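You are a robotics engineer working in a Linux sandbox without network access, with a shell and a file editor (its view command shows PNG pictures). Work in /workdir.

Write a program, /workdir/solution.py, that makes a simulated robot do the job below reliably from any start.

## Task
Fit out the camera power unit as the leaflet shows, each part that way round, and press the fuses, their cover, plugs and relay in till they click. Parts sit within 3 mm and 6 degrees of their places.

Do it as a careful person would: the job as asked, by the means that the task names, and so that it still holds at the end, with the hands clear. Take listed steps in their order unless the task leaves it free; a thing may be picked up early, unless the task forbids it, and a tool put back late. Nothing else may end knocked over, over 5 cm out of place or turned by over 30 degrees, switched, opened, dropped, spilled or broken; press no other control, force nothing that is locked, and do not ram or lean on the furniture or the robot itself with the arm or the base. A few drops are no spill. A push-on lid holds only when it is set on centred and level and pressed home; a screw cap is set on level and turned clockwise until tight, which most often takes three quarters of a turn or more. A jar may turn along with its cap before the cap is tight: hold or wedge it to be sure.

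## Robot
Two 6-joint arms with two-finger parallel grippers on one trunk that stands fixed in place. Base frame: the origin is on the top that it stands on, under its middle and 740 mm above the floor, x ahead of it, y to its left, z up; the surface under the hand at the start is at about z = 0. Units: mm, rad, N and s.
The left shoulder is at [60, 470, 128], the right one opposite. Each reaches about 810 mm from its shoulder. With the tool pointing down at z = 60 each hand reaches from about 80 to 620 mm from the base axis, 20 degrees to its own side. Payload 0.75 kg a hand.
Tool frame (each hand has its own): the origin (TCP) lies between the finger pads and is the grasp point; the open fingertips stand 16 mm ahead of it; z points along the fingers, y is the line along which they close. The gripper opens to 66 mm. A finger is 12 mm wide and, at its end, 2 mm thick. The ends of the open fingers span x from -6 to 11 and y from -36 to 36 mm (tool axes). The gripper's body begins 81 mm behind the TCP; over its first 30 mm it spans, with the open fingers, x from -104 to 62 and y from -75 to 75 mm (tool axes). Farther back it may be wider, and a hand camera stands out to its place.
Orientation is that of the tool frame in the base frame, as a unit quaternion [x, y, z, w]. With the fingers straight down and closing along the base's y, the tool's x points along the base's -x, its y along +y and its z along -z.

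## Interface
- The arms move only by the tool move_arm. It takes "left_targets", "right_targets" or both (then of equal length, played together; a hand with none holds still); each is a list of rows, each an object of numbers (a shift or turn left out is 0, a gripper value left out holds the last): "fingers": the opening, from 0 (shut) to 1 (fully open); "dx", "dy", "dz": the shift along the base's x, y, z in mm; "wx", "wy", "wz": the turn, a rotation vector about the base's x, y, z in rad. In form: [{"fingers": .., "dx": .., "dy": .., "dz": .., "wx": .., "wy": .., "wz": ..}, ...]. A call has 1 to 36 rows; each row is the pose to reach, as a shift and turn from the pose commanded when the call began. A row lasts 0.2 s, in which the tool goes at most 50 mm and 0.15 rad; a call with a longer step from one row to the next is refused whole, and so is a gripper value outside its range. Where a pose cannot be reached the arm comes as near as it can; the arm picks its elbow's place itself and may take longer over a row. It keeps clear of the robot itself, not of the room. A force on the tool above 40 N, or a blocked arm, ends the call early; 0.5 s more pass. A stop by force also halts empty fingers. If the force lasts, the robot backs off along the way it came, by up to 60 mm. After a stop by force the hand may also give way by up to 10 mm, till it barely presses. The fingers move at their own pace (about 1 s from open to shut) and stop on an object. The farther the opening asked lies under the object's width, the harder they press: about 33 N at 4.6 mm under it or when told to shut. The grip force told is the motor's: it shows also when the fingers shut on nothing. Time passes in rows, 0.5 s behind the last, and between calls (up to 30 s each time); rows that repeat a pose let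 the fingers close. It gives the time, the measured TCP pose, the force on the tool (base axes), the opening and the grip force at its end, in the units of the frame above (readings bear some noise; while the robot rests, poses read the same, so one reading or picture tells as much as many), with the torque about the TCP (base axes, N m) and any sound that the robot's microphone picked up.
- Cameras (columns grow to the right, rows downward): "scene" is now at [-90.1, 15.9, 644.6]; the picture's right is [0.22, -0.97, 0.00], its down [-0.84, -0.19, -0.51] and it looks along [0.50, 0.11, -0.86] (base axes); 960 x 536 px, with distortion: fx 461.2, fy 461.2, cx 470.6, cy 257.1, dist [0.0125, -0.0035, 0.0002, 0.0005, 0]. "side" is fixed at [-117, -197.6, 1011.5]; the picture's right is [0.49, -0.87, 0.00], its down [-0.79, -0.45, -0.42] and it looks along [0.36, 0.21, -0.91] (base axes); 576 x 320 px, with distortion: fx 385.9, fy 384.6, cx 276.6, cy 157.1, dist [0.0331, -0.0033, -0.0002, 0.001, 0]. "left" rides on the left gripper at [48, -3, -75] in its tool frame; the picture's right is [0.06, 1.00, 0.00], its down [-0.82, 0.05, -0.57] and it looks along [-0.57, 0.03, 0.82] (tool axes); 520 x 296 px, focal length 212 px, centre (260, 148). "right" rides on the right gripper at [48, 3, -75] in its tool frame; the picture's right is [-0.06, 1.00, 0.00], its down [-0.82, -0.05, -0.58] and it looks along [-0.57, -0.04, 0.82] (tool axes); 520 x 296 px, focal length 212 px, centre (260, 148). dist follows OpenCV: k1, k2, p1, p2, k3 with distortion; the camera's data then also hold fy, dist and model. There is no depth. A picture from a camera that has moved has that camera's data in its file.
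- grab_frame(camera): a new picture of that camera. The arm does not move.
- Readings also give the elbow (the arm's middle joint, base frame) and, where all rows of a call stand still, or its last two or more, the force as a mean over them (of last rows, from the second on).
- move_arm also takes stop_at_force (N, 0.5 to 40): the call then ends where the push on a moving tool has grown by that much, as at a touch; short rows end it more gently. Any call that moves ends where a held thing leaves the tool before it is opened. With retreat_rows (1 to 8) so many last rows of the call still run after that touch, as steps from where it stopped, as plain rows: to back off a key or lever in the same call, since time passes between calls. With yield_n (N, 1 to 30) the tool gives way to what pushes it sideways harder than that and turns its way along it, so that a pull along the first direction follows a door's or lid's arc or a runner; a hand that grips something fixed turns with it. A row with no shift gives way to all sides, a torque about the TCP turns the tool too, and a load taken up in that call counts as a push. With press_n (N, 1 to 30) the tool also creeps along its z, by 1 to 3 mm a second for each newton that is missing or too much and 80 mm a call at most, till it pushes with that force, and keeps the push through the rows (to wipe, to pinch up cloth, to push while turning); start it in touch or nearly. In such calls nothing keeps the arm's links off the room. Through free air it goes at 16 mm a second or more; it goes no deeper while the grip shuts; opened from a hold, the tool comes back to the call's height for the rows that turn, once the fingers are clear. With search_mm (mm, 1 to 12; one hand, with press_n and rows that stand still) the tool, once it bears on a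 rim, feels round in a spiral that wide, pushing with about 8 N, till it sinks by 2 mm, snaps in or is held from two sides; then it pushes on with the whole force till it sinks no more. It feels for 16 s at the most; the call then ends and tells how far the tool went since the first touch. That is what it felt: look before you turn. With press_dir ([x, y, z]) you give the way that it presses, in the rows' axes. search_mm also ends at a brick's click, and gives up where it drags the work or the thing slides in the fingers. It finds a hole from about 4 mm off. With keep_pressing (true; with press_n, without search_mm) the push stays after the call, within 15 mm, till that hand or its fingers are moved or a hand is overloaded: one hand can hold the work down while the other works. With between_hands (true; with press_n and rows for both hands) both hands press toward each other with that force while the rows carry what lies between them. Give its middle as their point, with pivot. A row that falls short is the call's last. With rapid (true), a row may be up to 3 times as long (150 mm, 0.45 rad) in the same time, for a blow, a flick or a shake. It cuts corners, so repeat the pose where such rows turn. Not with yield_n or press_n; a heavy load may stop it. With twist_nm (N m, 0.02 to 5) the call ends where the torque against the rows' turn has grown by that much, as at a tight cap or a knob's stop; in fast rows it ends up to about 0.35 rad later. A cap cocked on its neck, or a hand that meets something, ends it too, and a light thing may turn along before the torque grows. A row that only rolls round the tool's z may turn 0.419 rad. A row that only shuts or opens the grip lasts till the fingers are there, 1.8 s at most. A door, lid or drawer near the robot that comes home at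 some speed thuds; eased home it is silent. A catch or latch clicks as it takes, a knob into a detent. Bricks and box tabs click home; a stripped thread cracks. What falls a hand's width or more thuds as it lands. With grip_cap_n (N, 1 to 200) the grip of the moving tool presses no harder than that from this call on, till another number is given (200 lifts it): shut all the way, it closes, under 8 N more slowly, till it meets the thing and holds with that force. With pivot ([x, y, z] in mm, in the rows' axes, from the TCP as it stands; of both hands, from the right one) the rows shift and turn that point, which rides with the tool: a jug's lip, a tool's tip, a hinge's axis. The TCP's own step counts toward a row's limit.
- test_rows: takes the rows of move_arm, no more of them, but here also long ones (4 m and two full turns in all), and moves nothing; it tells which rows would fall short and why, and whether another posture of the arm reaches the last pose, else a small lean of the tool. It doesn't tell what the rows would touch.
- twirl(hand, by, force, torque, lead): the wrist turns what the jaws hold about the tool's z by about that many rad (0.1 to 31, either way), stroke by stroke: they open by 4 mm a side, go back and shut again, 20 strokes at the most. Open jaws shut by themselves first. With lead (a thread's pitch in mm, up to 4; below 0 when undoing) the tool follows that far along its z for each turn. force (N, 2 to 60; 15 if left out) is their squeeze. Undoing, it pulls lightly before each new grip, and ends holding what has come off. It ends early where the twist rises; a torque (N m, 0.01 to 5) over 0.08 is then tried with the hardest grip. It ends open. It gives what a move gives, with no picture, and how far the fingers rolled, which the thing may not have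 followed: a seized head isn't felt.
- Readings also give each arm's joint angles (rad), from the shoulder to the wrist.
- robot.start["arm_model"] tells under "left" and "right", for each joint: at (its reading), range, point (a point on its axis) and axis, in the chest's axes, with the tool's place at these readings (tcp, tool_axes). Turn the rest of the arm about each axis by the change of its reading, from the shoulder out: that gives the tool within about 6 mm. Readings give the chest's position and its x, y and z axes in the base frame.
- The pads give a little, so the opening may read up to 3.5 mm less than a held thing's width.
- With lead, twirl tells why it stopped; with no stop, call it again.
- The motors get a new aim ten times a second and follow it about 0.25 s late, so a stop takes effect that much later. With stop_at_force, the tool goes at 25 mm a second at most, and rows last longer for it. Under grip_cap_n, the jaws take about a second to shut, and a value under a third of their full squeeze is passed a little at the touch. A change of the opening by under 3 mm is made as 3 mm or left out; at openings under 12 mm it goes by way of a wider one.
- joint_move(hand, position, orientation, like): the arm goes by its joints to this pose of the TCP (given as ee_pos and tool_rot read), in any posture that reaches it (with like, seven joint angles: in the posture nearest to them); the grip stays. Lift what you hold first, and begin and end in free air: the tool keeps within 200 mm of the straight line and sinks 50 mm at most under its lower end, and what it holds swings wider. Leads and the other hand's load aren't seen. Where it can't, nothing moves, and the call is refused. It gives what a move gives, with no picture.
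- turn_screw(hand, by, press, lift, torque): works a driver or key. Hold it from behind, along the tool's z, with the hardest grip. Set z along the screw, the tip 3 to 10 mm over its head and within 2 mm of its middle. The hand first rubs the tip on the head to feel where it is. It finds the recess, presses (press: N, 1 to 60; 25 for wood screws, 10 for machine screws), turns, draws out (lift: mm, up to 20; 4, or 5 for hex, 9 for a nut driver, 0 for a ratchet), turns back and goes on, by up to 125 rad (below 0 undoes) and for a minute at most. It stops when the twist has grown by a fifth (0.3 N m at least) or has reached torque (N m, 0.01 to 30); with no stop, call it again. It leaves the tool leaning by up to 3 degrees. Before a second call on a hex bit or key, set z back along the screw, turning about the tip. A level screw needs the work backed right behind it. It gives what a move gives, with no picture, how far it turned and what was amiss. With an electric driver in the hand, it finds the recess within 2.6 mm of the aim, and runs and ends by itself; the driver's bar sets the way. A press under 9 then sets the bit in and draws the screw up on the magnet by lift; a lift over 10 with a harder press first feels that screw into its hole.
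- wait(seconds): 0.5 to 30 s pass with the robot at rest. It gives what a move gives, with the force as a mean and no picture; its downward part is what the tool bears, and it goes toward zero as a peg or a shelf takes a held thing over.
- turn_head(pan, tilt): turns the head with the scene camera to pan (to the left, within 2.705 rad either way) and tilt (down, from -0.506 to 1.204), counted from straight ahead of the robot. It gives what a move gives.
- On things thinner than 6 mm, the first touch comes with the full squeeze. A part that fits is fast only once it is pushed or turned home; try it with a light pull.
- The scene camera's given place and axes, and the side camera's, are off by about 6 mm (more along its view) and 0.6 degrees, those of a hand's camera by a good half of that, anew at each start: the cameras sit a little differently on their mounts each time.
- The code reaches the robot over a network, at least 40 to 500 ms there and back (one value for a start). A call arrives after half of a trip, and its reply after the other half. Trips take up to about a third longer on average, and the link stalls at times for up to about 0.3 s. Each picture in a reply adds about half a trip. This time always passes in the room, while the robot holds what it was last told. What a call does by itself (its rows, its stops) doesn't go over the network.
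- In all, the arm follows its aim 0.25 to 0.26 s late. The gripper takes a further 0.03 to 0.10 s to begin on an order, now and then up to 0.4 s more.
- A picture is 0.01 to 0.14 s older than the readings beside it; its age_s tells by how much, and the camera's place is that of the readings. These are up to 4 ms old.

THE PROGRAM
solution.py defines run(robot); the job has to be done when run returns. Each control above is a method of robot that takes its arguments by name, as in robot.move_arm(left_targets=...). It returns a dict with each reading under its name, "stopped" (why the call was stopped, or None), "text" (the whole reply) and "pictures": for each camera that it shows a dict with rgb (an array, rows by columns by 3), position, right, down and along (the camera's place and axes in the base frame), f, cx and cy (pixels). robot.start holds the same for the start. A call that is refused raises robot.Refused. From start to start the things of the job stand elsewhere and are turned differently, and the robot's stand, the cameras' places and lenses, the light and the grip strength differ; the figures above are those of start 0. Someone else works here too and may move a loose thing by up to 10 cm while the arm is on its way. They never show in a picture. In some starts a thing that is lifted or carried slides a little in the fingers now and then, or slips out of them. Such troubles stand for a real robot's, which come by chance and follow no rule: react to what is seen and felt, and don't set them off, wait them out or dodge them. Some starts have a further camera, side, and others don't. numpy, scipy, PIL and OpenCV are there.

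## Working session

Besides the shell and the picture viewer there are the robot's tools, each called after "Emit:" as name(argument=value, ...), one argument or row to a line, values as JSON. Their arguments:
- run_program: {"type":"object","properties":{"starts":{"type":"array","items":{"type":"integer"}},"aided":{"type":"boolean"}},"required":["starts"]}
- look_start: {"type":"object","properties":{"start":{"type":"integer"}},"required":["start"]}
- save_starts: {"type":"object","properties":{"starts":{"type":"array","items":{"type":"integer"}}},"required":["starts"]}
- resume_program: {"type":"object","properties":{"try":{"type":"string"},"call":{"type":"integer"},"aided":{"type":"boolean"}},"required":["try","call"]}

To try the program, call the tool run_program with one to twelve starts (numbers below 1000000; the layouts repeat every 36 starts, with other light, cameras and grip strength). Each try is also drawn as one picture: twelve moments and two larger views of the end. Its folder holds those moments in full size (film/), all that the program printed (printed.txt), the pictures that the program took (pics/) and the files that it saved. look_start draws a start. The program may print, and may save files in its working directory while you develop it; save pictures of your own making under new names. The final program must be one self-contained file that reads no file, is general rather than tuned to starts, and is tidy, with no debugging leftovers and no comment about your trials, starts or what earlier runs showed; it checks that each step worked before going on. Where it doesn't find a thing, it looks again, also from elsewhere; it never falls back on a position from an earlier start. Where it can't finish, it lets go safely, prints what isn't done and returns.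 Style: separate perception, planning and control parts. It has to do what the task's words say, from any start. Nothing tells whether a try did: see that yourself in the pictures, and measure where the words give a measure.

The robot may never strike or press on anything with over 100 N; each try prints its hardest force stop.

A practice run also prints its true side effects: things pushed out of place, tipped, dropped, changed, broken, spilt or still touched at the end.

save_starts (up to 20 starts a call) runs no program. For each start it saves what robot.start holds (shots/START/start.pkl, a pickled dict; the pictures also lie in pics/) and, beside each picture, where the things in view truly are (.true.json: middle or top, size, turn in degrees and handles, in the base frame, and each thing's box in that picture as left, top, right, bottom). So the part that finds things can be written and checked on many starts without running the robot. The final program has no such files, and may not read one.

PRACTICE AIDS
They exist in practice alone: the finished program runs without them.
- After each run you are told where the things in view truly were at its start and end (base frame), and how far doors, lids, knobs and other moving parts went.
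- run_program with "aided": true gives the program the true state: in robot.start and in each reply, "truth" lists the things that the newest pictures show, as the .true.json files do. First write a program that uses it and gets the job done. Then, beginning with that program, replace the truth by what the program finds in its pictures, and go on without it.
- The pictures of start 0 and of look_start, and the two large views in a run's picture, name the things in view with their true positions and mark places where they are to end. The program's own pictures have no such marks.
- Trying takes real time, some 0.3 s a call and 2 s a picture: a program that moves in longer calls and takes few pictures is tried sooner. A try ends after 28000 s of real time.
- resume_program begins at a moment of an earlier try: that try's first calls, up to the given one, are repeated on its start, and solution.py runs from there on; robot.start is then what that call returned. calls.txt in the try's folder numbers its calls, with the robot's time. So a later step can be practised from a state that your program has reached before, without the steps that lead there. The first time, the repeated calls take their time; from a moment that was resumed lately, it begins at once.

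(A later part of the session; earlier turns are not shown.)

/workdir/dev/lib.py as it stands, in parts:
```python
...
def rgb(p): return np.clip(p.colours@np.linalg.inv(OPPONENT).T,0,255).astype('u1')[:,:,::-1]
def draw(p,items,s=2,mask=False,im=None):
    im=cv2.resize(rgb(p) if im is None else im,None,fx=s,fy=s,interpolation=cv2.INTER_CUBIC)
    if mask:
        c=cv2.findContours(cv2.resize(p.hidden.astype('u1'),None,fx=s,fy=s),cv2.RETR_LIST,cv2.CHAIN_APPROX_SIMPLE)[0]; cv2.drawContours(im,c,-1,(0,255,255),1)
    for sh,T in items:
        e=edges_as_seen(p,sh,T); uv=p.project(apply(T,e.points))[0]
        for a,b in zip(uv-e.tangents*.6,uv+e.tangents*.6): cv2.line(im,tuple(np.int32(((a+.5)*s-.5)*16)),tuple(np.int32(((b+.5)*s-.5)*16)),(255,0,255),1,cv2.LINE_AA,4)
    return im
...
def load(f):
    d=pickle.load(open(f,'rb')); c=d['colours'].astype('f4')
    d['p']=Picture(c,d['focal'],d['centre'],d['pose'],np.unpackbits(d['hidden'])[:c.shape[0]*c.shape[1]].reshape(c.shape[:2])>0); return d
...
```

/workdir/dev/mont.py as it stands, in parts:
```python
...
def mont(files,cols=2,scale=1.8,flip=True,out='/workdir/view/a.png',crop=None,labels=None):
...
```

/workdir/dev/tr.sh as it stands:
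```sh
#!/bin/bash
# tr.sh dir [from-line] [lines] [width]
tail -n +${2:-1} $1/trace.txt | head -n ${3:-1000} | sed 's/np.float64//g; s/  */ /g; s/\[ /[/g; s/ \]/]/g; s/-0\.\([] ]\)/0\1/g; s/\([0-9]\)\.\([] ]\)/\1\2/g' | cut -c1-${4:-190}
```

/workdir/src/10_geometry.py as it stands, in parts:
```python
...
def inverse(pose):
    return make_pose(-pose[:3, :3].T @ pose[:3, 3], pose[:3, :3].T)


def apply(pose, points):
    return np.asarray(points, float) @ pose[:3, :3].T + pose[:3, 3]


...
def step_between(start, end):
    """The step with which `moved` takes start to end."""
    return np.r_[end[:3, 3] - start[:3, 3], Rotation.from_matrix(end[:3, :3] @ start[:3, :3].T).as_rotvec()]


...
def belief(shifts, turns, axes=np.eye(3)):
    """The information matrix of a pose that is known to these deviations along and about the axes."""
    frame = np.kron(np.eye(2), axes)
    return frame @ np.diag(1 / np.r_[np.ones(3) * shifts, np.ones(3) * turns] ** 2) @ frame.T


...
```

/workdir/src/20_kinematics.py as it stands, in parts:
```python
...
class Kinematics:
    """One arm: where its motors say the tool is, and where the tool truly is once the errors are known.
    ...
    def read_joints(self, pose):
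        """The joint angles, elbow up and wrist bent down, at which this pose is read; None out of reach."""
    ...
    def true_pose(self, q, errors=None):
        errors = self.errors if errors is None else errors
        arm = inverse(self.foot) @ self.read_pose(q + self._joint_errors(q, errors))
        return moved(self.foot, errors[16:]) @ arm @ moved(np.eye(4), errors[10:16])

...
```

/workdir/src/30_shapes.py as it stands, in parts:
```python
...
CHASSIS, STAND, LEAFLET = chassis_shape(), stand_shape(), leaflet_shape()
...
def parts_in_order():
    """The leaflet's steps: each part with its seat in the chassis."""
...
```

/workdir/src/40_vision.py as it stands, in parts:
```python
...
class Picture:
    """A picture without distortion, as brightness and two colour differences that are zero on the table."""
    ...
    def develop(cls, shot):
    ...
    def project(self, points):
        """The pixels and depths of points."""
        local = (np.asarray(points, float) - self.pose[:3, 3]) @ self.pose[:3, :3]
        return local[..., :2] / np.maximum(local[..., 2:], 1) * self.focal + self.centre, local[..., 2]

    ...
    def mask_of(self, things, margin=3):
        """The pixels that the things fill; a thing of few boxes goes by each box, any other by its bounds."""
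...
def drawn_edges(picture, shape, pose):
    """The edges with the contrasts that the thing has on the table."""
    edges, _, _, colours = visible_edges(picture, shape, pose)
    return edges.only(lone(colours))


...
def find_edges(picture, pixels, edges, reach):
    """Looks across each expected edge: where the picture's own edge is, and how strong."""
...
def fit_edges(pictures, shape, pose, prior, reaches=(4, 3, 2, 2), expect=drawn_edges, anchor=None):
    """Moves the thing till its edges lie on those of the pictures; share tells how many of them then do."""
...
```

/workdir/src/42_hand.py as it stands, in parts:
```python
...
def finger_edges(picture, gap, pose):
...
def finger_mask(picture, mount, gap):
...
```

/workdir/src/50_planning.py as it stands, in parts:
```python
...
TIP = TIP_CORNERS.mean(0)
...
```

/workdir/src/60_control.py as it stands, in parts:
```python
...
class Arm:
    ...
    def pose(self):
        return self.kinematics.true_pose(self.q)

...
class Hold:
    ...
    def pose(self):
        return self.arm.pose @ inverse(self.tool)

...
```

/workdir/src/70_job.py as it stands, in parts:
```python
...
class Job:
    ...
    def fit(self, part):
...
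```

```bash
cd /workdir && cat > dev/m1.py <<'E'
from lib import *
for r in sorted(glob.glob('/workdir/runs/0[12]*')):
    fs=sorted(glob.glob(r+'/keep/state_*.pkl'),key=lambda f:int(f.split('_')[-1][:-4]))
    if not fs: continue
    d=pickle.load(open(fs[-1],'rb')); out=[]
    for h in d['cal']:
        k=Kinematics(h); m=d['arms'][h]['mount']
        # tip in the camera frame: change against the read mount, in tool axes
        t=apply(k.read_mount@inverse(m),TIP)-TIP
        out.append('%s tip %s rot %s'%(h[0],t.round(1),(step_between(k.read_mount,m)[3:]*57).round(1)))
    print(r[-12:],' | '.join(sorted(out)))
E
python3 dev/m1.py; dev/tr.sh runs/023_start3 1 2000 190 | grep 'calibrat'; dev/tr.sh runs/021_start3 1 2000 190 | grep 'calibrat\| pick \| down \|located'
```

```text
s/015_start0 l tip [-0.6  2.5 -1.7] rot [-0.1  0.2 -0. ] | r tip [-2.9  1.9 -0.3] rot [ 0.1 -0.2  0.2]
s/015_start3 l tip [-2.  -0.2 -1.1] rot [-0.3 -0.2 -0.2] | r tip [-5.1 -2.9  7.3] rot [0.1 0.3 0.2]
s/015_start4 l tip [ 3.1 -1.1 -3.4] rot [ 0.   0.2 -0.3] | r tip [-0.9 -0.8  0.5] rot [0.2 0.1 0.2]
s/019_start0 l tip [-0.6  2.5 -1.7] rot [-0.2  0.2 -0. ] | r tip [-2.9  1.9 -0.3] rot [ 0.  -0.1  0.2]
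s/019_start4 l tip [ 3.1 -1.1 -3.4] rot [ 0.   0.2 -0.3]
s/019_start5 l tip [ 0.5 -0.5  3. ] rot [-0.2  0.3 -0.2]
s/020_start0 l tip [-0.6  2.5 -1.7] rot [-0.2  0.2 -0. ] | r tip [-2.9  1.9 -0.3] rot [ 0.  -0.1  0.2]
s/021_start0 l tip [-0.6  2.5 -1.7] rot [-0.1  0.2 -0. ] | r tip [-2.9  1.9 -0.3] rot [ 0.  -0.1  0.2]
s/021_start3 l tip [-2.  -0.2 -1.1] rot [-0.3 -0.2 -0.2] | r tip [-5.1 -2.9  7.4] rot [0.1 0.3 0.1]
s/021_start4 l tip [ 3.1 -1.1 -3.4] rot [ 0.1  0.2 -0.3] | r tip [-0.8 -0.8  0.5] rot [0.2 0.1 0.2]
s/021_start5 l tip [ 0.5 -0.5  3. ] rot [-0.2  0.3 -0.2] | r tip [-0.   1.   0.5] rot [ 0.1  0.2 -0.1]
s/023_start3 l tip [-2.  -0.2 -1.1] rot [-0.3 -0.2 -0.2] | r tip [-5.1 -2.9  7.4] rot [0.1 0.3 0.1]
s/023_start4 l tip [ 3.1 -1.1 -3.4] rot [ 0.1  0.2 -0.3] | r tip [-0.8 -0.8  0.5] rot [0.2 0.1 0.2]
s/023_start5 l tip [ 0.5 -0.5  3. ] rot [-0.2  0.4 -0.2]
s/023_start8 l tip [-3.2  1.5  5.1] rot [-0.2  0.2  0.1] | r tip [-5.3  3.8  4.2] rot [0.1 0.1 0.2]
 59 27 1 calibration 42 [0.8 0.7 2.8 1.3 0.8 0.8 1.2 1.8 1.4]
 60 27 1 calibration 9 [0.9 0.7 0.6 0.6 1.1 0.9 0.6 1.1 1.7 1.2]
 60 27 1 calibrated left [-6.8 8.7 0 0 0 0]
 306 184 38 calibration 42 [1.1 0.7 1.1 1.3 1.1 1 1.2 1.1 1.6 2.9]
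 306 184 38 calibrated right [-8.6 -11.4 0 0 0 0]
 55 27 1 calibration 42 [0.8 0.8 1.5 1.1 0.9 0.9 1.7 0.8]
 57 27 1 calibration 9 [0.8 0.8 0.9 0.7 1.4 0.9 0.9 0.8 1.6 0.8]
 57 27 1 calibrated left [-6.9 8.6 0 0 0 0]
 83 32 2 located supply left score 0.47 lead 0.24 tint 0.81 0.68 153 [81.8 259.9 17.5] [0 0 1] was [82.3 263.1 16.8]
 86 34 2 located supply left score 0.45 lead 0.24 tint 0.84 0.68 237 [81.7 259.9 17.4] [0 0 1] was [82.3 263.1 16.8]
 86 34 5 pick supply left cost 0.6 gap 65.4 depth 18.0 width 51.4 [0 0.3 -1] 
 94 40 6 down [0 -0.3 -0.3 0 0.2 0] [1.6 -2.3 7.3]
 161 69 12 located battery left score 0.66 lead 0.19 tint 0.56 0.79 143 [356.6 332 26] [0 0 1] was [356.8 331.8 26.1]
 161 69 14 pick battery left cost 0.0 gap 57.1 depth 22.0 width 43.1 [0 0 -1] 
 167 74 15 down [0.6 -0.6 -0.6 -0.1 0 -0.3] [3.4 -0.2 7.5]
 229 102 21 located purple fuse left score 0.66 lead 0.08 tint 0.82 1.0 63 [180 -51.5 2.9] [-1 0 0] was [180 -52.1 2.5]
 229 102 23 pick purple fuse left cost 0.79 gap 33.0 depth 4.7 width 19.0 [0 0 -1] staged
 243 108 24 down [0.8 0.4 1 -0.1 0 -0.3] [-2.2 9.3 5]
 274 122 26 located purple fuse left score 0.58 lead 0.05 tint 0.86 0.96 54 [180.1 19.3 3.3] [-1 0 0] was [180 20 2.6]
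 274 122 28 pick purple fuse left cost 0.96 gap 33.0 depth 4.7 width 19.0 [0.7 -0.4 -0.6] 
 285 128 29 down [0.7 0.4 0.9 -0.2 0.1 0.4] [0 -1.4 7.6]
 374 175 36 located pink fuse left score 0.61 lead 0.07 tint 0.77 0.92 60 [462.8 -54 2.5] [-1 0 0] was [462.6 -53.1 2.5]
 428 196 38 calibration 42 [1.1 1.2 1.3 1.2 1 1.2 1.1 0.8 0.9 2.9]
 428 196 38 calibrated right [-8.2 -11.1 0 0 0 0]
 440 200 38 located pink fuse right score 0.75 lead 0.13 tint 0.72 0.94 64 [462.6 -53 3.3] [-1 0 0] was [462.8 -54 2.5]
 442 200 40 pick pink fuse right cost 1.16 gap 33.0 depth 4.7 width 19.0 [0 0 -1] staged
 452 205 41 down [0.2 0.7 2 0.3 -0.1 -0.3] [-3.4 -2.2 7.4]
 488 220 43 located pink fuse left score 0.56 lead 0.04 tint 0.8 0.95 56 [180.1 21.9 3.5] [-1 0 0] was [180 20 2.6]
 497 223 43 located pink fuse left score 0.61 lead 0.06 tint 0.79 0.92 73 [180 21.8 3.5] [-1 0 0] was [180 20 2.6]
 497 223 46 pick pink fuse left cost 1.16 gap 33.0 depth 4.7 width 19.0 [0.7 -0.4 -0.6] 
 504 228 47 down [-0.2 -0.7 0.5 -0.1 -0.2 -0.1] [1.4 0.5 4.5]
 572 267 56 located pink fuse left score 0.33 lead 0.02 tint 0.72 0.38 18 [275.9 163.4 2.5] [-1 -0.1 0] was [272.2 164.7 2.5]
 577 269 56 located pink fuse left score 0.26 lead 0.01 tint 0.34 0.49 43 [269 173.9 7.1] [-1 0.1 -0.1] was [272.2 164.7 2.5]
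 602 277 60 located pink fuse left score 0.37 lead 0.0 tint 0.01 0.62 39 [277.3 98.7 9.5] [-1 0.2 0] was [274.2 98 2.5]
 609 279 60 located pink fuse left score 0.37 lead 0.01 tint 0.03 0.66 49 [270.9 98.9 7.6] [-1 0 0] was [274.2 98 2.5]
 697 312 75 located pink fuse left score 0.31 lead 0.07 tint 0.42 0.42 18 [310.2 155.5 -4] [-1 0.1 0.1] was [303.8 169.7 2.6]
 704 314 75 located pink fuse left score 0.29 lead 0.01 tint 0.65 0.68 60 [298.1 176 26.3] [-1 0 -0.1] was [303.8 169.7 2.6]
```

```bash
cd /workdir && cat > dev/m2.py <<'E'
from lib import *
r=sys.argv[1]; h=sys.argv[2]; n=sys.argv[3]
fs=sorted(glob.glob(r+'/keep/state_*.pkl'),key=lambda f:int(f.split('_')[-1][:-4])); m=pickle.load(open(fs[-1],'rb'))['arms'][h]['mount']
d=load(glob.glob(r+'/keep/%s_*'%n)[0]); p=d['p']; own=Picture(p.colours,p.focal,p.centre,m); gap=float(sys.argv[4])
s=3; im=cv2.resize(rgb(p),None,fx=s,fy=s,interpolation=cv2.INTER_CUBIC)
e=finger_edges(own,gap,np.eye(4))
for u in own.project(e.points)[0]: cv2.circle(im,tuple(np.int32(((u+.5)*s-.5)*16)),24,(255,0,255),-1,cv2.LINE_AA,4)
cv2.imwrite('view/a.png',im[300:]); print(p.focal,p.centre)
E
ls runs/023_start3/keep | sed -n 76,84p;  python3 dev/m2.py runs/023_start3 right 073 65.9; grep -h 'right_finger_gap' runs/023_start3/*.txt | head -3; ls runs/023_start3
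```

```text
076_above_red_fuse.pkl
077_survey.pkl
078_look_red_fuse.pkl
079_look_red_fuse.pkl
080_look_red_fuse.pkl
081_look_red_fuse.pkl
082_above_red_fuse.pkl
083_survey.pkl
084_look_red_fuse.pkl
211.6 [259.5 147.5]
calls.txt
film
film.png
keep
pics
printed.txt
solution.py
trace.txt
```

View /workdir/view/a.png

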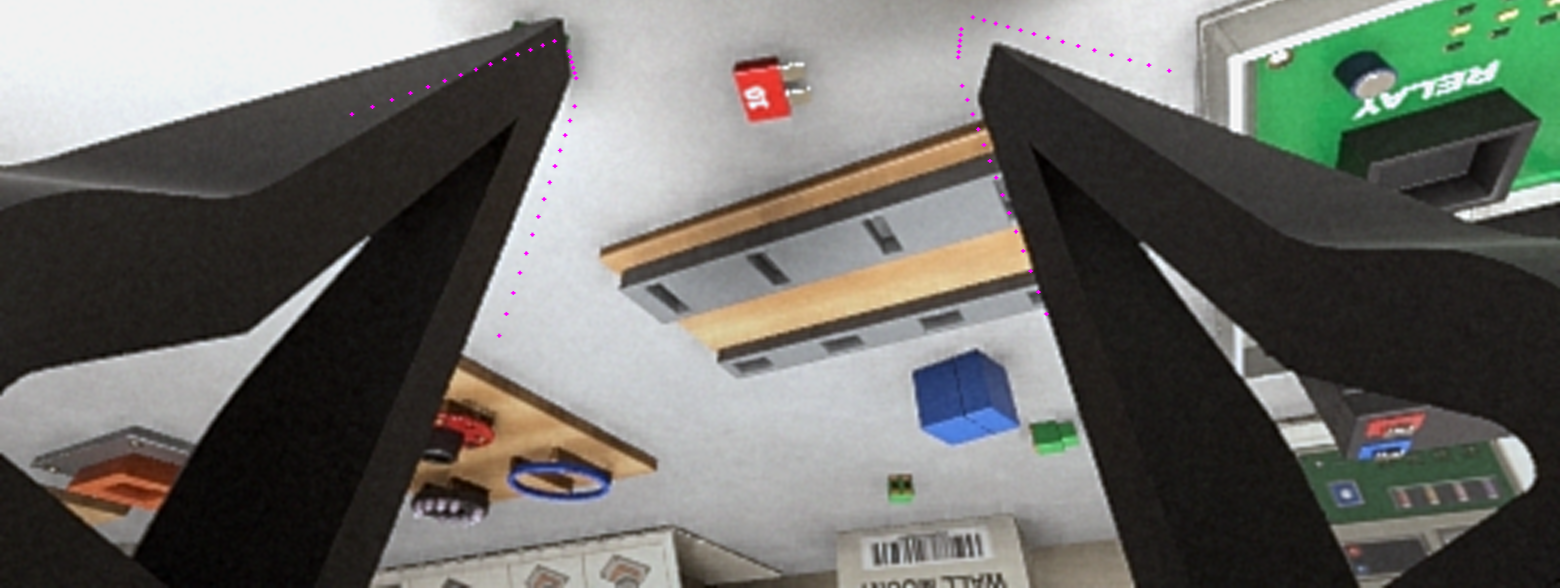

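```bash
cd /workdir && python3 dev/m2.py runs/023_start3 right 075 65.9
```

```text
211.6 [259.5 147.5]
```

View /workdir/view/a.png

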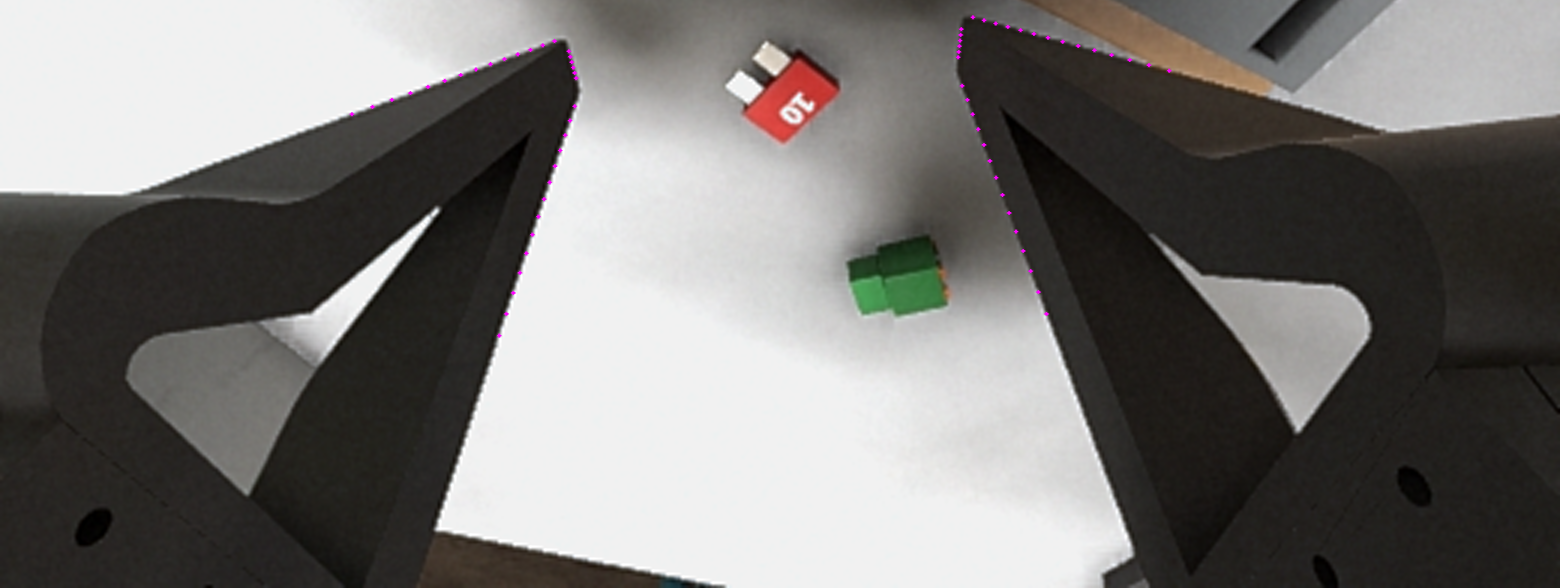

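```bash
cd /workdir && cat src/40_vision.py; python3 - <<'E'
import pickle
for s in range(0,36,5):
    d=pickle.load(open('/workdir/shots/%d/start.pkl'%s,'rb'))
    print(s,{k:(round(v['f'],1),v['cx']) for k,v in d['pictures'].items()},d['left_finger_gap'],d['right_finger_gap'])
E
```

```text
# ======================================================================================
# Perception
# ======================================================================================

class Picture:
    """A picture without distortion, as brightness and two colour differences that are zero on the table."""

    def __init__(self, colours, focal, centre, pose, hidden=None):
        self.colours, self.focal, self.centre, self.pose = colours, focal, centre, pose
        self.hidden = np.zeros(colours.shape[:2], bool) if hidden is None else hidden

    @classmethod
    def develop(cls, shot):
        rgb, centre = np.asarray(shot["rgb"], "f4"), np.array([shot["cx"], shot["cy"]]) - 0.5
        if shot.get("dist") is not None:
            lens = np.array([[shot["f"], 0, centre[0]], [0, shot.get("fy", shot["f"]), centre[1]], [0, 0, 1]])
            pinhole = np.array([[shot["f"], 0, centre[0]], [0, shot["f"], centre[1]], [0, 0, 1]])
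            rgb = cv2.undistort(rgb, lens, np.array(shot["dist"], float), None, pinhole)
        pixels = rgb[::3, ::3].reshape(-1, 3)
        grey = (pixels.min(1) > 0.72 * pixels.max(1)) & (pixels.min(1) > 90) & (pixels.max(1) < 252)
        if grey.sum() > 200:
            pixels = pixels[grey]
            pixels = pixels[pixels.sum(1) >= np.median(pixels.sum(1))]
            tint = np.median(pixels / pixels.mean(1, keepdims=True), axis=0)
            rgb = np.minimum(rgb / tint, 255 / tint.max())
        axes = Rotation.from_matrix(np.c_[shot["right"], shot["down"], shot["along"]]).as_matrix()
        return cls((rgb @ OPPONENT.T).astype("f4"), shot["f"], centre, make_pose(shot["position"], axes))

    def project(self, points):
        """The pixels and depths of points."""
        local = (np.asarray(points, float) - self.pose[:3, 3]) @ self.pose[:3, :3]
        return local[..., :2] / np.maximum(local[..., 2:], 1) * self.focal + self.centre, local[..., 2]

    def rays(self, pixels):
        slopes = (np.asarray(pixels, float) - self.centre) / self.focal
        return slopes @ self.pose[:3, :2].T + self.pose[:3, 2]

    def point_at(self, pixels, height):
        """Where the rays of these pixels come down to a height."""
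        rays = self.rays(pixels)
        return self.pose[:3, 3] + rays * (height - self.pose[2, 3]) / np.minimum(rays[..., 2:], -1e-3)

    def shows(self, points, margin=3):
        pixels, depth = self.project(points)
        limit = np.array(self.hidden.shape[::-1]) - 1
        inside = (depth > 20) & np.all((pixels >= margin) & (pixels <= limit - margin), axis=-1)
        pixels = np.clip(np.round(pixels), 0, limit).astype(int)
        return inside & ~self.hidden[pixels[..., 1], pixels[..., 0]]

    def sample(self, pixels, image=None):
        image = self.colours if image is None else image
        if not len(pixels):
            return np.zeros(pixels.shape[:-1] + image.shape[2:])
        values = cv2.remap(image, pixels.reshape(len(pixels), -1, 2).astype("f4"), None, cv2.INTER_LINEAR,
                           borderMode=cv2.BORDER_REPLICATE)
        return values.reshape(pixels.shape[:-1] + image.shape[2:])

    def crop(self, pixel, half, zoom):
        """The square of 2 * half + 1 pixels round a pixel, after zooming; what is hidden looks like table."""
        offsets = np.arange(-half, half + 1) / zoom
        grid = pixel + np.stack(np.meshgrid(offsets, offsets), -1)
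        source = cv2.GaussianBlur(self.colours, (0, 0), 0.45 / zoom) if zoom < 0.8 else self.colours
        colours = self.sample(grid, source)
        hidden = self.sample(grid, np.pad(self.hidden[1:-1, 1:-1], 1, constant_values=True).astype("f4")) > 0.5
        if not hidden.all():
            colours[hidden] = np.percentile(colours[~hidden, 0], 60), 0, 0
        return Picture(colours, self.focal * zoom, (self.centre - pixel) * zoom + half, self.pose, hidden)

    def mask_of(self, things, margin=3):
        """The pixels that the things fill; a thing of few boxes goes by each box, any other by its bounds."""
        mask = np.zeros(self.hidden.shape, "u1")
        for thing in things:
            shape = thing.shape
            for bounds in np.stack([shape.low, shape.high], 1) if len(shape.low) < 7 else [shape.bounds]:
                pixels, depth = self.project(apply(thing.pose, corners_of(bounds)))
                if depth.min() > 5:
                    cv2.fillConvexPoly(mask, cv2.convexHull(np.round(pixels).astype("i4")), 1)
        return cv2.dilate(mask, np.ones((2 * margin + 1,) * 2)) > 0

    def without(self, things):
        """The same picture with these things hidden."""
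        return Picture(self.colours, self.focal, self.centre, self.pose, self.hidden | self.mask_of(things))

    def render(self, shape, pose, pixels):
        """The depths and colours that a thing on the table would give these pixels."""
        depth, hit, face = shape.cast(apply(inverse(pose), self.pose[:3, 3]), self.rays(pixels) @ pose[:3, :3])
        colours = shape.colours[hit] * (1 - shape.shade * (1 - abs(pose[2, face])))[:, None]
        colours[np.isinf(depth)] = OPPONENT @ TABLE
        return depth, colours

    def slopes(self, pose, points, normals):
        """How far the points' pixels go along the normals, for each part of a step of the thing's pose."""
        pixels, depth = self.project(points)
        sideways = np.c_[normals * self.focal, -np.sum(normals * (pixels - self.centre), 1)] / depth[:, None]
        sideways = sideways @ self.pose[:3, :3].T
        return np.c_[sideways, np.cross(points - pose[:3, 3], sideways)]


def match_looks(picture, shape, poses, reach, width=44):
    """Draws the thing at each pose and slides it by up to reach over the picture; gives (likeness, pose) for each."""
    pixel, depth = picture.project(np.mean([apply(pose, shape.centre) for pose in poses], axis=0))
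    scale = picture.focal / max(depth, 50)
    zoom = min(2.0, width / (np.linalg.norm(shape.size) * scale))
    slide = int(reach * scale * zoom) + 2
    view = picture.crop(pixel, width + slide, zoom)
    found = []
    for pose in poses:
        corners = view.project(apply(pose, shape.corners))[0]
        low = np.clip(corners.min(0) - 3, slide, 2 * width + slide - 4).astype(int)
        high = np.clip(corners.max(0) + 5, low + 4, 2 * width + slide + 1).astype(int)
        grid = np.stack(np.meshgrid(np.arange(low[0], high[0]), np.arange(low[1], high[1])), -1)
        depth, colours = view.render(shape, pose, grid.reshape(-1, 2))
        drawing = cv2.GaussianBlur(colours.reshape(grid.shape[:2] + (3,)).astype("f4"), (0, 0), 0.6 * max(1, zoom))
        outline = cv2.dilate(np.isfinite(depth).reshape(grid.shape[:2]).astype("f4"), np.ones((7, 7)))
        window = view.colours[low[1] - slide:high[1] + slide, low[0] - slide:high[0] + slide]
        scores = cv2.matchTemplate(window, drawing, cv2.TM_CCOEFF_NORMED, mask=outline)
        _, score, _, best = cv2.minMaxLoc(np.nan_to_num(scores, nan=-1, posinf=-1, neginf=-1))
        centre = apply(pose, shape.centre)
        pixel, depth = view.project(centre)
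        ray = view.rays(pixel + best - slide)
        level = ray[2] < -0.35 * np.linalg.norm(ray)
        there = view.point_at(pixel + best - slide, centre[2]) if level else view.pose[:3, 3] + ray * depth
        found.append((score, shift(*(there - centre)) @ pose))
    return found


@dataclass
class Edges:
    """Points of a thing's edges in one picture, the way across each, and the change of colour that way."""
    points: np.ndarray
    normals: np.ndarray
    tangents: np.ndarray
    contrasts: np.ndarray

    def only(self, chosen):
        return Edges(self.points[chosen], self.normals[chosen], self.tangents[chosen], self.contrasts[chosen])


def visible_edges(picture, shape, pose):
    """The edge points that the picture can show, with their pixels and what the drawing has across each."""
    points = apply(pose, shape.points)
    keep = np.flatnonzero(picture.shows(points))
    pixels, depth = picture.project(points[keep])
    tangents = picture.project(points[keep] + shape.tangents[keep] @ pose[:3, :3].T)[0] - pixels
    front = (picture.render(shape, pose, pixels)[0] > depth - 0.5) & (np.linalg.norm(tangents, axis=1) > 0.4)
    pixels, tangents = pixels[front], tangents[front]
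    normals = unit(tangents[:, ::-1] * [1, -1])
    drawn = [picture.render(shape, pose, pixels + normals * gap) for gap in (-1.8, -0.25, 0.25, 1.8)]
    return Edges(shape.points[keep[front]], normals, tangents, drawn[2][1] - drawn[1][1]), pixels, *zip(*drawn)


def lone(colours):
    """Where the drawing has a clear edge with no other close beside it."""
    before, contrast, after = np.linalg.norm(np.diff(colours, axis=0), axis=2)
    return (contrast > 9) & (np.maximum(before, after) < 0.35 * contrast)


def drawn_edges(picture, shape, pose):
    """The edges with the contrasts that the thing has on the table."""
    edges, _, _, colours = visible_edges(picture, shape, pose)
    return edges.only(lone(colours))


def edges_in_clutter(picture, shape, pose):
    """The edges with the contrasts that the thing has against what the picture shows behind it."""
    edges, pixels, depths, colours = visible_edges(picture, shape, pose)
    for depth, colour, gap in zip(depths, colours, (-3, -3, 3, 3)):
        colour[np.isinf(depth)] = picture.sample(pixels + edges.normals * gap)[np.isinf(depth)]
    edges.contrasts = colours[2] - colours[1]
    return edges.only(lone(colours))


def edges_as_seen(picture, shape, pose):
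    """All edges, each with the contrast that the picture has there: glare and bare metal turn any other round."""
    edges, pixels, depths, colours = visible_edges(picture, shape, pose)
    for depth, colour in zip(depths, colours):
        colour[np.isinf(depth)] = 300, 0, 0
    edges.contrasts = picture.sample(pixels + 1.2 * edges.normals) - picture.sample(pixels - 1.2 * edges.normals)
    return edges.only(lone(colours))


def find_edges(picture, pixels, edges, reach):
    """Looks across each expected edge: where the picture's own edge is, and how strong."""
    offsets = np.arange(-reach - 1.5, reach + 1.51, 0.5)
    across = offsets[:, None, None] * edges.normals[:, None, None]
    along = np.linspace(-0.9, 0.9, 5)[:, None] * edges.tangents[:, None, None]
    profile = np.einsum("noac,nc->no", picture.sample(pixels[:, None, None] + across + along), unit(edges.contrasts)) / 5
    rise = (profile[:, 4:] - profile[:, :-4] + profile[:, 3:-1] - profile[:, 1:-3]) / 3
    peaks = (rise[:, 1:-1] > rise[:, :-2]) & (rise[:, 1:-1] >= rise[:, 2:])
    enough = 0.5 * np.linalg.norm(edges.contrasts, axis=1, keepdims=True)
    scores = np.where(peaks, np.minimum(rise[:, 1:-1], enough) * np.exp(-1.4 * (offsets[3:-3] / reach) ** 2), -1)
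    each, best = np.arange(len(pixels)), scores.argmax(1)
    before, peak, after = (rise[each, best + i] for i in range(3))
    offset = offsets[3:-3][best] + np.clip(0.25 * (before - after) / np.minimum(before - 2 * peak + after, -1e-6), -0.5, 0.5)
    return pixels + edges.normals * offset[:, None], np.where(scores.max(1) > 0, peak, 0)


@dataclass
class Fit:
    pose: np.ndarray
    information: np.ndarray = field(default_factory=lambda: np.zeros((6, 6)))
    share: float = 0.0
    count: int = 0


def fit_edges(pictures, shape, pose, prior, reaches=(4, 3, 2, 2), expect=drawn_edges, anchor=None):
    """Moves the thing till its edges lie on those of the pictures; share tells how many of them then do."""
    start, fit = pose if anchor is None else anchor, Fit(pose)
    for reach in reaches:
        seen = []
        for picture in pictures:
            edges = expect(picture, shape, pose)
            if len(edges.points):
                seen.append((picture, edges, *find_edges(picture, picture.project(apply(pose, edges.points))[0], edges, reach)))
        if not seen:
            return Fit(pose)
        strength = np.concatenate([entry[3] for entry in seen])
        for _ in range(4):
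            misses, slopes = [], []
            for picture, edges, pixels, _ in seen:
                points = apply(pose, edges.points)
                misses.append(np.sum((pixels - picture.project(points)[0]) * edges.normals, 1))
                slopes.append(picture.slopes(pose, points, edges.normals))
            misses, slopes = np.concatenate(misses), np.vstack(slopes)
            weights = 4 * strength ** 2 / (strength ** 2 + 36) / (1 + (misses / (0.35 * reach)) ** 2) ** 2
            information = slopes.T @ (slopes * weights[:, None])
            pose = moved(pose, np.linalg.solve(information + prior,
                                               slopes.T @ (weights * misses) - prior @ step_between(start, pose)))
        agree = (abs(misses) < 0.8) & (strength > 3)
        fit = Fit(pose, information, float(agree.mean()), int(agree.sum()))
    return fit


def slide_edges(picture, shape, pose, reach, rolls=(0.0,)):
    """The pose after the slide and roll of the whole picture, by up to reach pixels, that suits the edges best."""
    edges = drawn_edges(picture, shape, pose)
    if len(edges.points) < 10:
        return pose
    pixels, depth = picture.project(apply(pose, edges.points))
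    smooth, steps = cv2.GaussianBlur(picture.colours, (0, 0), 1.8), np.arange(-reach, reach + 1, 3.0)
    slides, enough = np.stack(np.meshgrid(steps, steps), -1).reshape(-1, 2), 0.3 * np.linalg.norm(edges.contrasts, axis=1) + 7
    options = []
    for roll in rolls:
        rolled = picture.centre + (pixels - picture.centre) @ turn(2, roll)[:2, :2].T
        ahead, behind = (picture.sample((rolled + gap * edges.normals)[:, None] + slides, smooth) for gap in (2, -2))
        scores = np.tanh(np.einsum("nsc,nc->ns", ahead - behind, unit(edges.contrasts)) / enough[:, None]).sum(0)
        options.append((scores.max(), roll, *slides[scores.argmax()]))
    _, roll, right, down = max(options)
    step = shift(*np.multiply((right, down), np.median(depth) / picture.focal)) @ turn(2, roll)
    return picture.pose @ step @ inverse(picture.pose) @ pose



def edge_evidence(picture, shape, pose):
    """For each of the thing's edge points, how clearly the picture has an edge that runs that way there: -1 to 1."""
    edges = edges_as_seen(picture, shape, pose)
    along = unit(edges.tangents)[:, None]
    pixels = picture.project(apply(pose, edges.points))[0][:, None] + np.array([[-0.7], [0.0], [0.7]]) * edges.tangents[:, None]
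    across, beside = (np.sum((picture.sample(pixels + 0.8 * way) - picture.sample(pixels - 0.8 * way)) ** 2, axis=2).mean(1)
                      for way in (edges.normals[:, None], along))
    return (across - beside) / (across + beside + 60)
0 {'scene': (461.2, 470.6), 'right': (211.6, 260.0), 'left': (211.6, 260.0), 'side': (385.9, 276.6)} 65.9 65.9
5 {'scene': (431.8, 470.6), 'right': (211.6, 260.0), 'left': (211.6, 260.0), 'side': (426.7, 276.6)} 66.0 66.0
10 {'scene': (390.8, 470.6), 'right': (211.6, 260.0), 'left': (211.6, 260.0), 'side': (338.7, 276.6)} 66.1 66.1
15 {'scene': (335.7, 470.6), 'right': (211.6, 260.0), 'left': (211.6, 260.0), 'side': (363.4, 276.6)} 66.0 66.0
20 {'scene': (403.8, 470.6), 'right': (211.6, 260.0), 'left': (211.6, 260.0), 'side': (436.2, 276.6)} 65.9 65.9
25 {'scene': (333.7, 470.6), 'right': (211.6, 260.0), 'left': (211.6, 260.0), 'side': (432.0, 276.6)} 66.1 66.1
30 {'scene': (339.1, 470.6), 'right': (211.6, 260.0), 'left': (211.6, 260.0), 'side': (331.3, 276.6)} 65.9 65.9
35 {'scene': (364.7, 470.6), 'right': (211.6, 260.0), 'left': (211.6, 260.0), 'side': (436.2, 276.6)} 65.9 65.9
```

```bash
cd /workdir && ls runs/023_start3/pics | sed -n 1,12p; ls runs/023_start3/pics | grep right | head -30 | tr '\n' ' '; cat runs/023_start3/pics/$(ls runs/023_start3/pics | grep 'right.json' | sed -n 3p) | head -c 600
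```

```text
000_left.json
000_left.png
000_right.json
000_right.png
000_scene.json
000_scene.png
000_side.json
000_side.png
007_scene.json
007_scene.png
010_left.json
010_left.png
000_right.json 000_right.png 196_right.json 196_right.png 198_right.json 198_right.png 200_right.json 200_right.png 202_right.json 202_right.png 204_right.json 204_right.png 207_right.json 207_right.png 209_right.json 209_right.png 211_right.json 211_right.png 213_right.json 213_right.png 215_right.json 215_right.png 218_right.json 218_right.png 220_right.json 220_right.png 222_right.json 222_right.png 231_right.json 231_right.png {"position": [328.4, -56.5, 208.2], "right": [-0.8937, -0.4487, 0.005], "down": [-0.3671, 0.7375, 0.5668], "along": [-0.258, 0.5046, -0.8238], "f": 211.6, "cx": 260.0, "cy": 148.0, "age_s": 0.024}
```

```bash
cd /workdir && cat > dev/m3.py <<'E'
from lib import *
from PIL import Image
def shots_of(r,h,count=10):
    fs=sorted(glob.glob(r+'/pics/*_%s.json'%h))[1:1+count]; out=[]
    for f in fs:
        j=json.load(open(f)); j['rgb']=np.array(Image.open(f[:-4]+'png').convert('RGB')); out.append(Picture.develop(j))
    return out
if __name__=='__main__':
  for r,h in [a.split(':') for a in sys.argv[1:]]:
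    r='runs/'+r
    fs=sorted(glob.glob(r+'/keep/state_*.pkl'),key=lambda f:int(f.split('_')[-1][:-4])); d=pickle.load(open(fs[-1],'rb'))
    k=Kinematics(h); k.errors=d['arms'][h]['errors']; k.mount=d['arms'][h]['mount']; C=d['chassis']
    seated=[]
    for p,x in zip(parts_in_order(),d['parts']):
        if x[3] and h=='right' and not p.kind.small and p.kind.name!='fuse cover': p.pose=x[0]; seated.append(p)
    res={}
    for p in shots_of(r,h):
        q=k.read_joints(p.pose@inverse(k.read_mount)); p.pose=k.true_pose(q)@k.mount; p.hidden=finger_mask(p,k.mount,66)|p.mask_of(seated,4)
        for ff in (0.96,0.98,0.99,1,1.01,1.02,1.04):
            p.focal=211.6*ff; fit=fit_edges([p],CHASSIS,C,belief(15,.08),(6,4,3,2,2))
            e=drawn_edges(p,CHASSIS,fit.pose); px=p.project(apply(fit.pose,e.points))[0]; u,s=find_edges(p,px,e,2)
            m=np.sum((u-px)*e.normals,1)[s>3]; res.setdefault(ff,[]).append(np.mean(np.log1p((m/0.4)**2)))
    print(r,h,{f:round(float(np.mean(v)),3) for f,v in res.items()}, 'tool step',k.errors[10:13].round(1))
E
python3 dev/m3.py 023_start3:right 023_start3:left 023_start4:right 023_start4:left 021_start0:right 021_start0:left 023_start8:left
```

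```text
runs/023_start3 right {0.96: 0.476, 0.98: 0.421, 0.99: 0.409, 1: 0.403, 1.01: 0.41, 1.02: 0.424, 1.04: 0.486} tool step [ 2.2  0.  -2.1]
runs/023_start3 left {0.96: 0.591, 0.98: 0.526, 0.99: 0.504, 1: 0.493, 1.01: 0.5, 1.02: 0.518, 1.04: 0.641} tool step [ 0.2 -0.2 -0.4]
runs/023_start4 right {0.96: 0.831, 0.98: 0.803, 0.99: 0.799, 1: 0.805, 1.01: 0.822, 1.02: 0.841, 1.04: 0.885} tool step [ 0.2  0.2 -0.4]
runs/023_start4 left {0.96: 0.631, 0.98: 0.544, 0.99: 0.508, 1: 0.493, 1.01: 0.499, 1.02: 0.524, 1.04: 0.584} tool step [ 0.1  0.3 -0.2]
runs/021_start0 right {0.96: 0.48, 0.98: 0.415, 0.99: 0.384, 1: 0.374, 1.01: 0.378, 1.02: 0.398, 1.04: 0.47} tool step [ 0.2 -0.2  0.2]
runs/021_start0 left {0.96: 0.61, 0.98: 0.538, 0.99: 0.518, 1: 0.52, 1.01: 0.532, 1.02: 0.557, 1.04: 0.625} tool step [ 0.2  0.1 -0.6]
runs/023_start8 left {0.96: 0.58, 0.98: 0.525, 0.99: 0.505, 1: 0.49, 1.01: 0.493, 1.02: 0.508, 1.04: 0.563} tool step [ 0.2  0.1 -0.5]
```

```bash
cd /workdir && for r in runs/021_start0 runs/023_start3 runs/023_start4 runs/021_start5; do echo $r; dev/tr.sh $r 1 2000 190 | grep ' pick \| shut \| held ' | awk '/pick/{side=($0 ~ /right/)?"R":"L"; for(i=1;i<=NF;i++) if($i=="width") d=$(i+1); n=0; next} /shut/{if ($4=="shut") printf "\n%s w%s gap %s ", side, d, $5; next} {n++; if(n==1){$1=$2=$3=$4=$5=""; printf "%s", $0}}' | grep 'w19'; done
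```

```text
runs/021_start0
R w19.0 gap 17.9      0.84 32 [-0.2 0.2 0.2 0 -0.3 0.1] ev 0.56
L w19.0 gap 17.9      0.92 33 [0.1 0.1 0.1 0.1 1.2 -0.3] ev 0.59
L w19.0 gap 17.9      0.74 26 [-1 0 0.4 -0.2 -0.7 0.4] ev 0.7
L w19.0 gap 17.9      0.89 34 [-0.5 0.2 0.9 0.1 -0.2 -0.4] ev 0.71
R w19.0 gap 17.9      0.93 40 [-0.9 -0.1 -0.5 -0.1 -0.5 0.2] ev 0.63
L w19.0 gap 17.9      0.97 35 [-0.2 0.1 -0.5 -0.1 -1.7 -0.1] ev 0.7
L w19.0 gap 17.7      0.74 25 [-0.6 0 -0.2 0.1 -1 -0.1] ev 0.6
runs/023_start3
L w19.0 gap 18.1      [-0.2 0.1 0.2 -0.1 -0.5 -0.1] ev 0.48
L w19.0 gap 18.1      [-0.8 0.1 0.2 -0.1 -0.5 0.2] ev 0.62
R w19.0 gap 18.1      [0.5 -0.1 -0.3 0 0 -0.2] ev 0.62
L w19.0 gap 18.1      [-0.1 0.1 0.8 0 0.3 -0.1] ev 0.68
R w19.0 gap 18.1      [1.1 -0.2 0.2 0 0.1 0] ev 0.53
L w19.0 gap 18.1      [-0.6 0.1 0.1 0.1 -1.8 -0.2] ev 0.68
runs/023_start4
L w19.0 gap 17.8      [0.3 0 0.4 0.2 -0.7 -0.3] ev 0.6
L w19.0 gap 17.8      [-0.1 0 1 0.2 -0.3 -0.2] ev 0.61
L w19.0 gap 17.8      [0.2 -0.1 -0.1 0.2 -0.7 -0.5] ev 0.42
L w19.0 gap 17.8      [-0.4 0.1 0.6 0 -0.9 0] ev 0.66
R w19.0 gap 18.1      [-0.1 0 0.2 0 0 -0.2] ev 0.46
L w19.0 gap 17.8      [-0.5 0.1 0.7 -0.1 -1 0] ev 0.69
runs/021_start5
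R w19.0 gap 17.9      0.9 36 [-0.6 0 0.4 0 1.2 -0.2] ev 0.72
L w19.0 gap 17.8      1.0 34 [-0.1 0.1 -0.1 0 -0.1 -0.1] ev 0.64
```

```bash
cd /workdir && cat > dev/m4.py <<'E'
from m3 import *
for r,h in [a.split(':') for a in sys.argv[1:]]:
    r='runs/'+r
    fs=sorted(glob.glob(r+'/keep/state_*.pkl'),key=lambda f:int(f.split('_')[-1][:-4])); d=pickle.load(open(fs[-1],'rb'))
    k=Kinematics(h); ps=shots_of(r,h); m=d['arms'][h]['mount']
    still=Picture(np.mean([p.colours for p in ps],axis=0),ps[0].focal,ps[0].centre,m)
    e=finger_edges(still,65.95,np.eye(4)); px=still.project(e.points)[0]; u,s=find_edges(still,px,e,3); mm=np.sum((u-px)*e.normals,1)
    print(r,h,(apply(k.read_mount@inverse(m),TIP)-TIP).round(1)); 
    for side in (0,1): print('  ',mm[34*side:34*side+34].round(1))
    for rot in (0.006,0.02):
        fit=fit_edges([still],65.95,np.eye(4),belief(6,rot),(3,3,2),expect=finger_edges); print('   refit',step_between(np.eye(4),fit.pose)*[1,1,1,57,57,57],'sd',np.sqrt(np.diag(np.linalg.inv(fit.information+belief(6,rot))))*[1,1,1,57,57,57])
E
python3 dev/m4.py 023_start3:right 023_start3:left 023_start4:right 023_start8:left 021_start0:right
```

```text
runs/023_start3 right [-5.1 -2.9  7.4]
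   [-0.1 -0.1 -0.  -0.  -0.  -0.1 -0.   0.   0.1  0.1  0.1  0.1  0.2  0.1  0.2  0.1  0.1  0.1  0.1  0.  -0.2 -0.2 -0.1 -0.1 -0.  -0.1 -0.  -0.  -0.1  0.  -0.   0.  -0.   0.1]
   [ 0.  -0.  -0.   0.1  0.  -0.   0.1  0.1  0.   0.1  0.   0.   0.1  0.1  0.2  0.1  0.   0.   0.1  0.  -0.2  0.1  0.1  0.1  0.  -0.   0.1  0.1 -0.   0.1 -0.1  0.  -0.1 -0.1]
   refit [-0.04 -0.02  0.08 -0.05 -0.08 -0.04] sd [0.06 0.07 0.16 0.18 0.19 0.13]
   refit [-0.05 -0.03  0.07 -0.08 -0.12 -0.05] sd [0.07 0.08 0.16 0.22 0.22 0.16]
runs/023_start3 left [-2.  -0.2 -1.1]
   [ 0.1  0.2  0.1  0.1  0.1  0.1  0.   0.1  0.1  0.   0.1  0.1  0.   0.1  0.2  0.   0.  -0.  -0.1 -0.1  0.1  0.2  0.2  0.1  0.1  0.1  0.   0.1 -0.  -0.1 -0.1 -0.1 -0.1 -0.1]
   [ 0.  -0.1 -0.1  0.   0.1  0.1 -0.  -0.   0.   0.2  0.1 -0.1 -0.  -0.   0.   0.1  0.1  0.2  0.1  0.1 -0.3  0.  -0.2 -0.1  0.  -0.1 -0.1 -0.  -0.1 -0.1 -0.  -0.1 -0.1 -0. ]
   refit [-0.02  0.04  0.07  0.11  0.05  0.08] sd [0.06 0.07 0.14 0.17 0.17 0.13]
   refit [-0.02  0.06  0.06  0.17  0.07  0.12] sd [0.06 0.08 0.14 0.2  0.2  0.15]
runs/023_start4 right [-0.8 -0.8  0.5]
   [-0.1 -0.  -0.  -0.1 -0.1 -0.  -0.1 -0.1 -0.2 -0.1  0.   0.  -0.   0.   0.3  0.2  0.2  0.2  0.2  0.2 -0.4 -0.2 -0.1 -0.2 -0.1 -0.2 -0.  -0.1 -0.2 -0.1  0.   0.  -0.1 -0. ]
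   [ 0.2  0.1  0.1  0.  -0.   0.   0.  -0.1 -0.1 -0.  -0.1 -0.1 -0.2 -0.1  0.3  0.1  0.2  0.3  0.1  0.1 -0.1 -0.   0.1  0.   0.   0.  -0.   0.   0.  -0.1 -0.  -0.1 -0.1 -0.1]
   refit [-0.03 -0.03  0.06 -0.09 -0.03 -0.06] sd [0.06 0.07 0.14 0.17 0.17 0.12]
   refit [-0.03 -0.04  0.06 -0.14 -0.04 -0.09] sd [0.06 0.08 0.14 0.21 0.2  0.14]
runs/023_start8 left [-3.2  1.5  5.1]
   [-0.2 -0.2 -0.2 -0.2 -0.2 -0.2 -0.2 -0.1 -0.2 -0.2 -0.1 -0.1 -0.1 -0.1 -0.  -0.1 -0.2 -0.1 -0.2 -0.3 -0.1  0.2  0.1  0.1  0.   0.1  0.1  0.1  0.   0.1  0.   0.1  0.1 -0.1]
   [-0.2 -0.1 -0.3 -0.2 -0.2 -0.2 -0.1 -0.1 -0.1 -0.2 -0.1 -0.1 -0.1 -0.1 -0.1 -0.2 -0.1 -0.1 -0.1 -0.1 -0.3  0.1 -0.  -0.  -0.   0.   0.   0.1  0.   0.   0.1  0.1  0.2  0.2]
   refit [ 0.1  -0.01 -0.24  0.02 -0.05  0.01] sd [0.06 0.07 0.15 0.17 0.18 0.12]
   refit [ 0.1  -0.   -0.24  0.03 -0.07  0.02] sd [0.06 0.08 0.15 0.21 0.21 0.15]
runs/021_start0 right [-2.9  1.9 -0.3]
   [ 0.1  0.1  0.1  0.1  0.  -0.   0.   0.   0.   0.   0.   0.1  0.1  0.   0.1  0.1  0.1  0.1  0.  -0.  -0.1 -0.  -0.  -0.  -0.  -0.1 -0.1 -0.  -0.  -0.  -0.1 -0.  -0.  -0. ]
   [ 0.1  0.   0.   0.1  0.1  0.1  0.1  0.2  0.2  0.   0.1  0.1  0.   0.1  0.1  0.1  0.1 -0.  -0.1 -0.   0.1  0.2  0.   0.1 -0.   0.1  0.   0.1  0.1 -0.  -0.1 -0.1 -0.1 -0.1]
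   refit [-0.03 -0.01  0.08 -0.03  0.04 -0.03] sd [0.06 0.07 0.14 0.17 0.17 0.13]
   refit [-0.03 -0.02  0.07 -0.05  0.05 -0.04] sd [0.06 0.08 0.14 0.21 0.2  0.15]
```

```bash
cd /workdir && cat > dev/m5.py <<'E'
from m3 import *
for r,h in [a.split(':') for a in sys.argv[1:]]:
    r='runs/'+r
    fs=sorted(glob.glob(r+'/keep/state_*.pkl'),key=lambda f:int(f.split('_')[-1][:-4])); d=pickle.load(open(fs[-1],'rb'))
    k=Kinematics(h); k.errors=d['arms'][h]['errors']; k.mount=d['arms'][h]['mount']; C=d['chassis']
    print(r,h,'joint',(k.errors[:6]*57).round(1),'give',(k.errors[6:10]*1000).round(1),'tool',k.errors[10:13].round(1),(k.errors[13:16]*57).round(1))
    seated=[]
    for p,x in zip(parts_in_order(),d['parts']):
        if x[3] and h=='right' and not p.kind.small and p.kind.name!='fuse cover': p.pose=x[0]; seated.append(p)
    ims=[]
    for p in shots_of(r,h):
        q=k.read_joints(p.pose@inverse(k.read_mount)); p.pose=k.true_pose(q)@k.mount; p.hidden=finger_mask(p,k.mount,66)|p.mask_of(seated,4)
        fit=fit_edges([p],CHASSIS,C,belief(15,.08),(4,3,2,2)); s=step_between(p.pose,C@inverse(fit.pose)@p.pose)
        print('  q',q.round(2),'cam err in cam axes',(s[:3]@p.pose[:3,:3]).round(1),(s[3:]@p.pose[:3,:3]*57).round(2),round(fit.share,2),fit.count,'dist',int(np.linalg.norm(p.pose[:3,3]-C[:3,3])))
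        ims.append(draw(p,[(CHASSIS,fit.pose)],1))
    cv2.imwrite('view/a.png',mont(ims[:9],3))
E
python3 dev/m5.py 021_start0:right 023_start4:right 023_start3:right
```

```text
runs/021_start0 right joint [ 0.1 -0.1  0.9 -1.2 -0.7  0.3] give [ 0.1 -2.  -3.5 -2.2] tool [ 0.2 -0.2  0.2] [-0.2 -0.1  0. ]
  q [ 0.93  0.43  1.48  0.33  0.91 -0.81] cam err in cam axes [-0.7 -0.1 -0. ] [0.05 0.04 0.22] 0.85 195 dist 239
  q [ 1.07  0.55  1.07 -0.01  1.53 -1.03] cam err in cam axes [ 0.2 -0.4 -0.2] [ 0.   -0.02  0.11] 0.92 300 dist 270
  q [ 1.43  0.27  1.68 -0.85  0.85 -1.77] cam err in cam axes [ 0.7 -0.7  0.3] [-0.15 -0.09  0.15] 0.97 305 dist 266
  q [ 1.46  0.7   0.97 -0.71  1.07 -1.99] cam err in cam axes [ 1.  -2.3 -0.1] [-0.52 -0.14  0.15] 0.92 204 dist 257
  q [ 1.33  0.46  1.44 -0.15  0.84  0.37] cam err in cam axes [-0.5  0.1  0.1] [0.11 0.01 0.14] 0.94 294 dist 224
  q [ 1.42  0.95  0.54 -0.43  1.59  1.4 ] cam err in cam axes [-0.   0.3  0.5] [ 0.13 -0.1  -0.01] 0.94 311 dist 215
  q [ 1.54  0.6   1.2  -0.45  1.36  1.64] cam err in cam axes [-0.1  1.1  0.1] [ 0.39 -0.11  0.03] 0.99 180 dist 275
  q [1.11 0.46 1.24 0.23 1.07 2.6 ] cam err in cam axes [ 0.6 -0.2  0.1] [-0.14 -0.15  0.05] 0.88 186 dist 246
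  q [0.98 0.2  1.78 0.76 0.62 2.04] cam err in cam axes [0.7 0.9 0.9] [ 0.19 -0.16  0.13] 0.92 256 dist 264
  q [0.85 0.83 0.73 0.77 1.72 1.45] cam err in cam axes [0.7 0.9 0.2] [ 0.17 -0.16  0.17] 0.93 331 dist 246Traceback (most recent call last):
  File "/workdir/dev/m5.py", line 16, in <module>
    cv2.imwrite('view/a.png',mont(ims[:9],3))
    ~~~~~~~~~~~^^^^^^^^^^^^^^^^^^^^^^^^^^^^^^
cv2.error: OpenCV(4.12.0) /io/opencv/modules/imgcodecs/src/loadsave.cpp:1146: error: (-215:Assertion failed) !_img.empty() in function 'imwrite'
```

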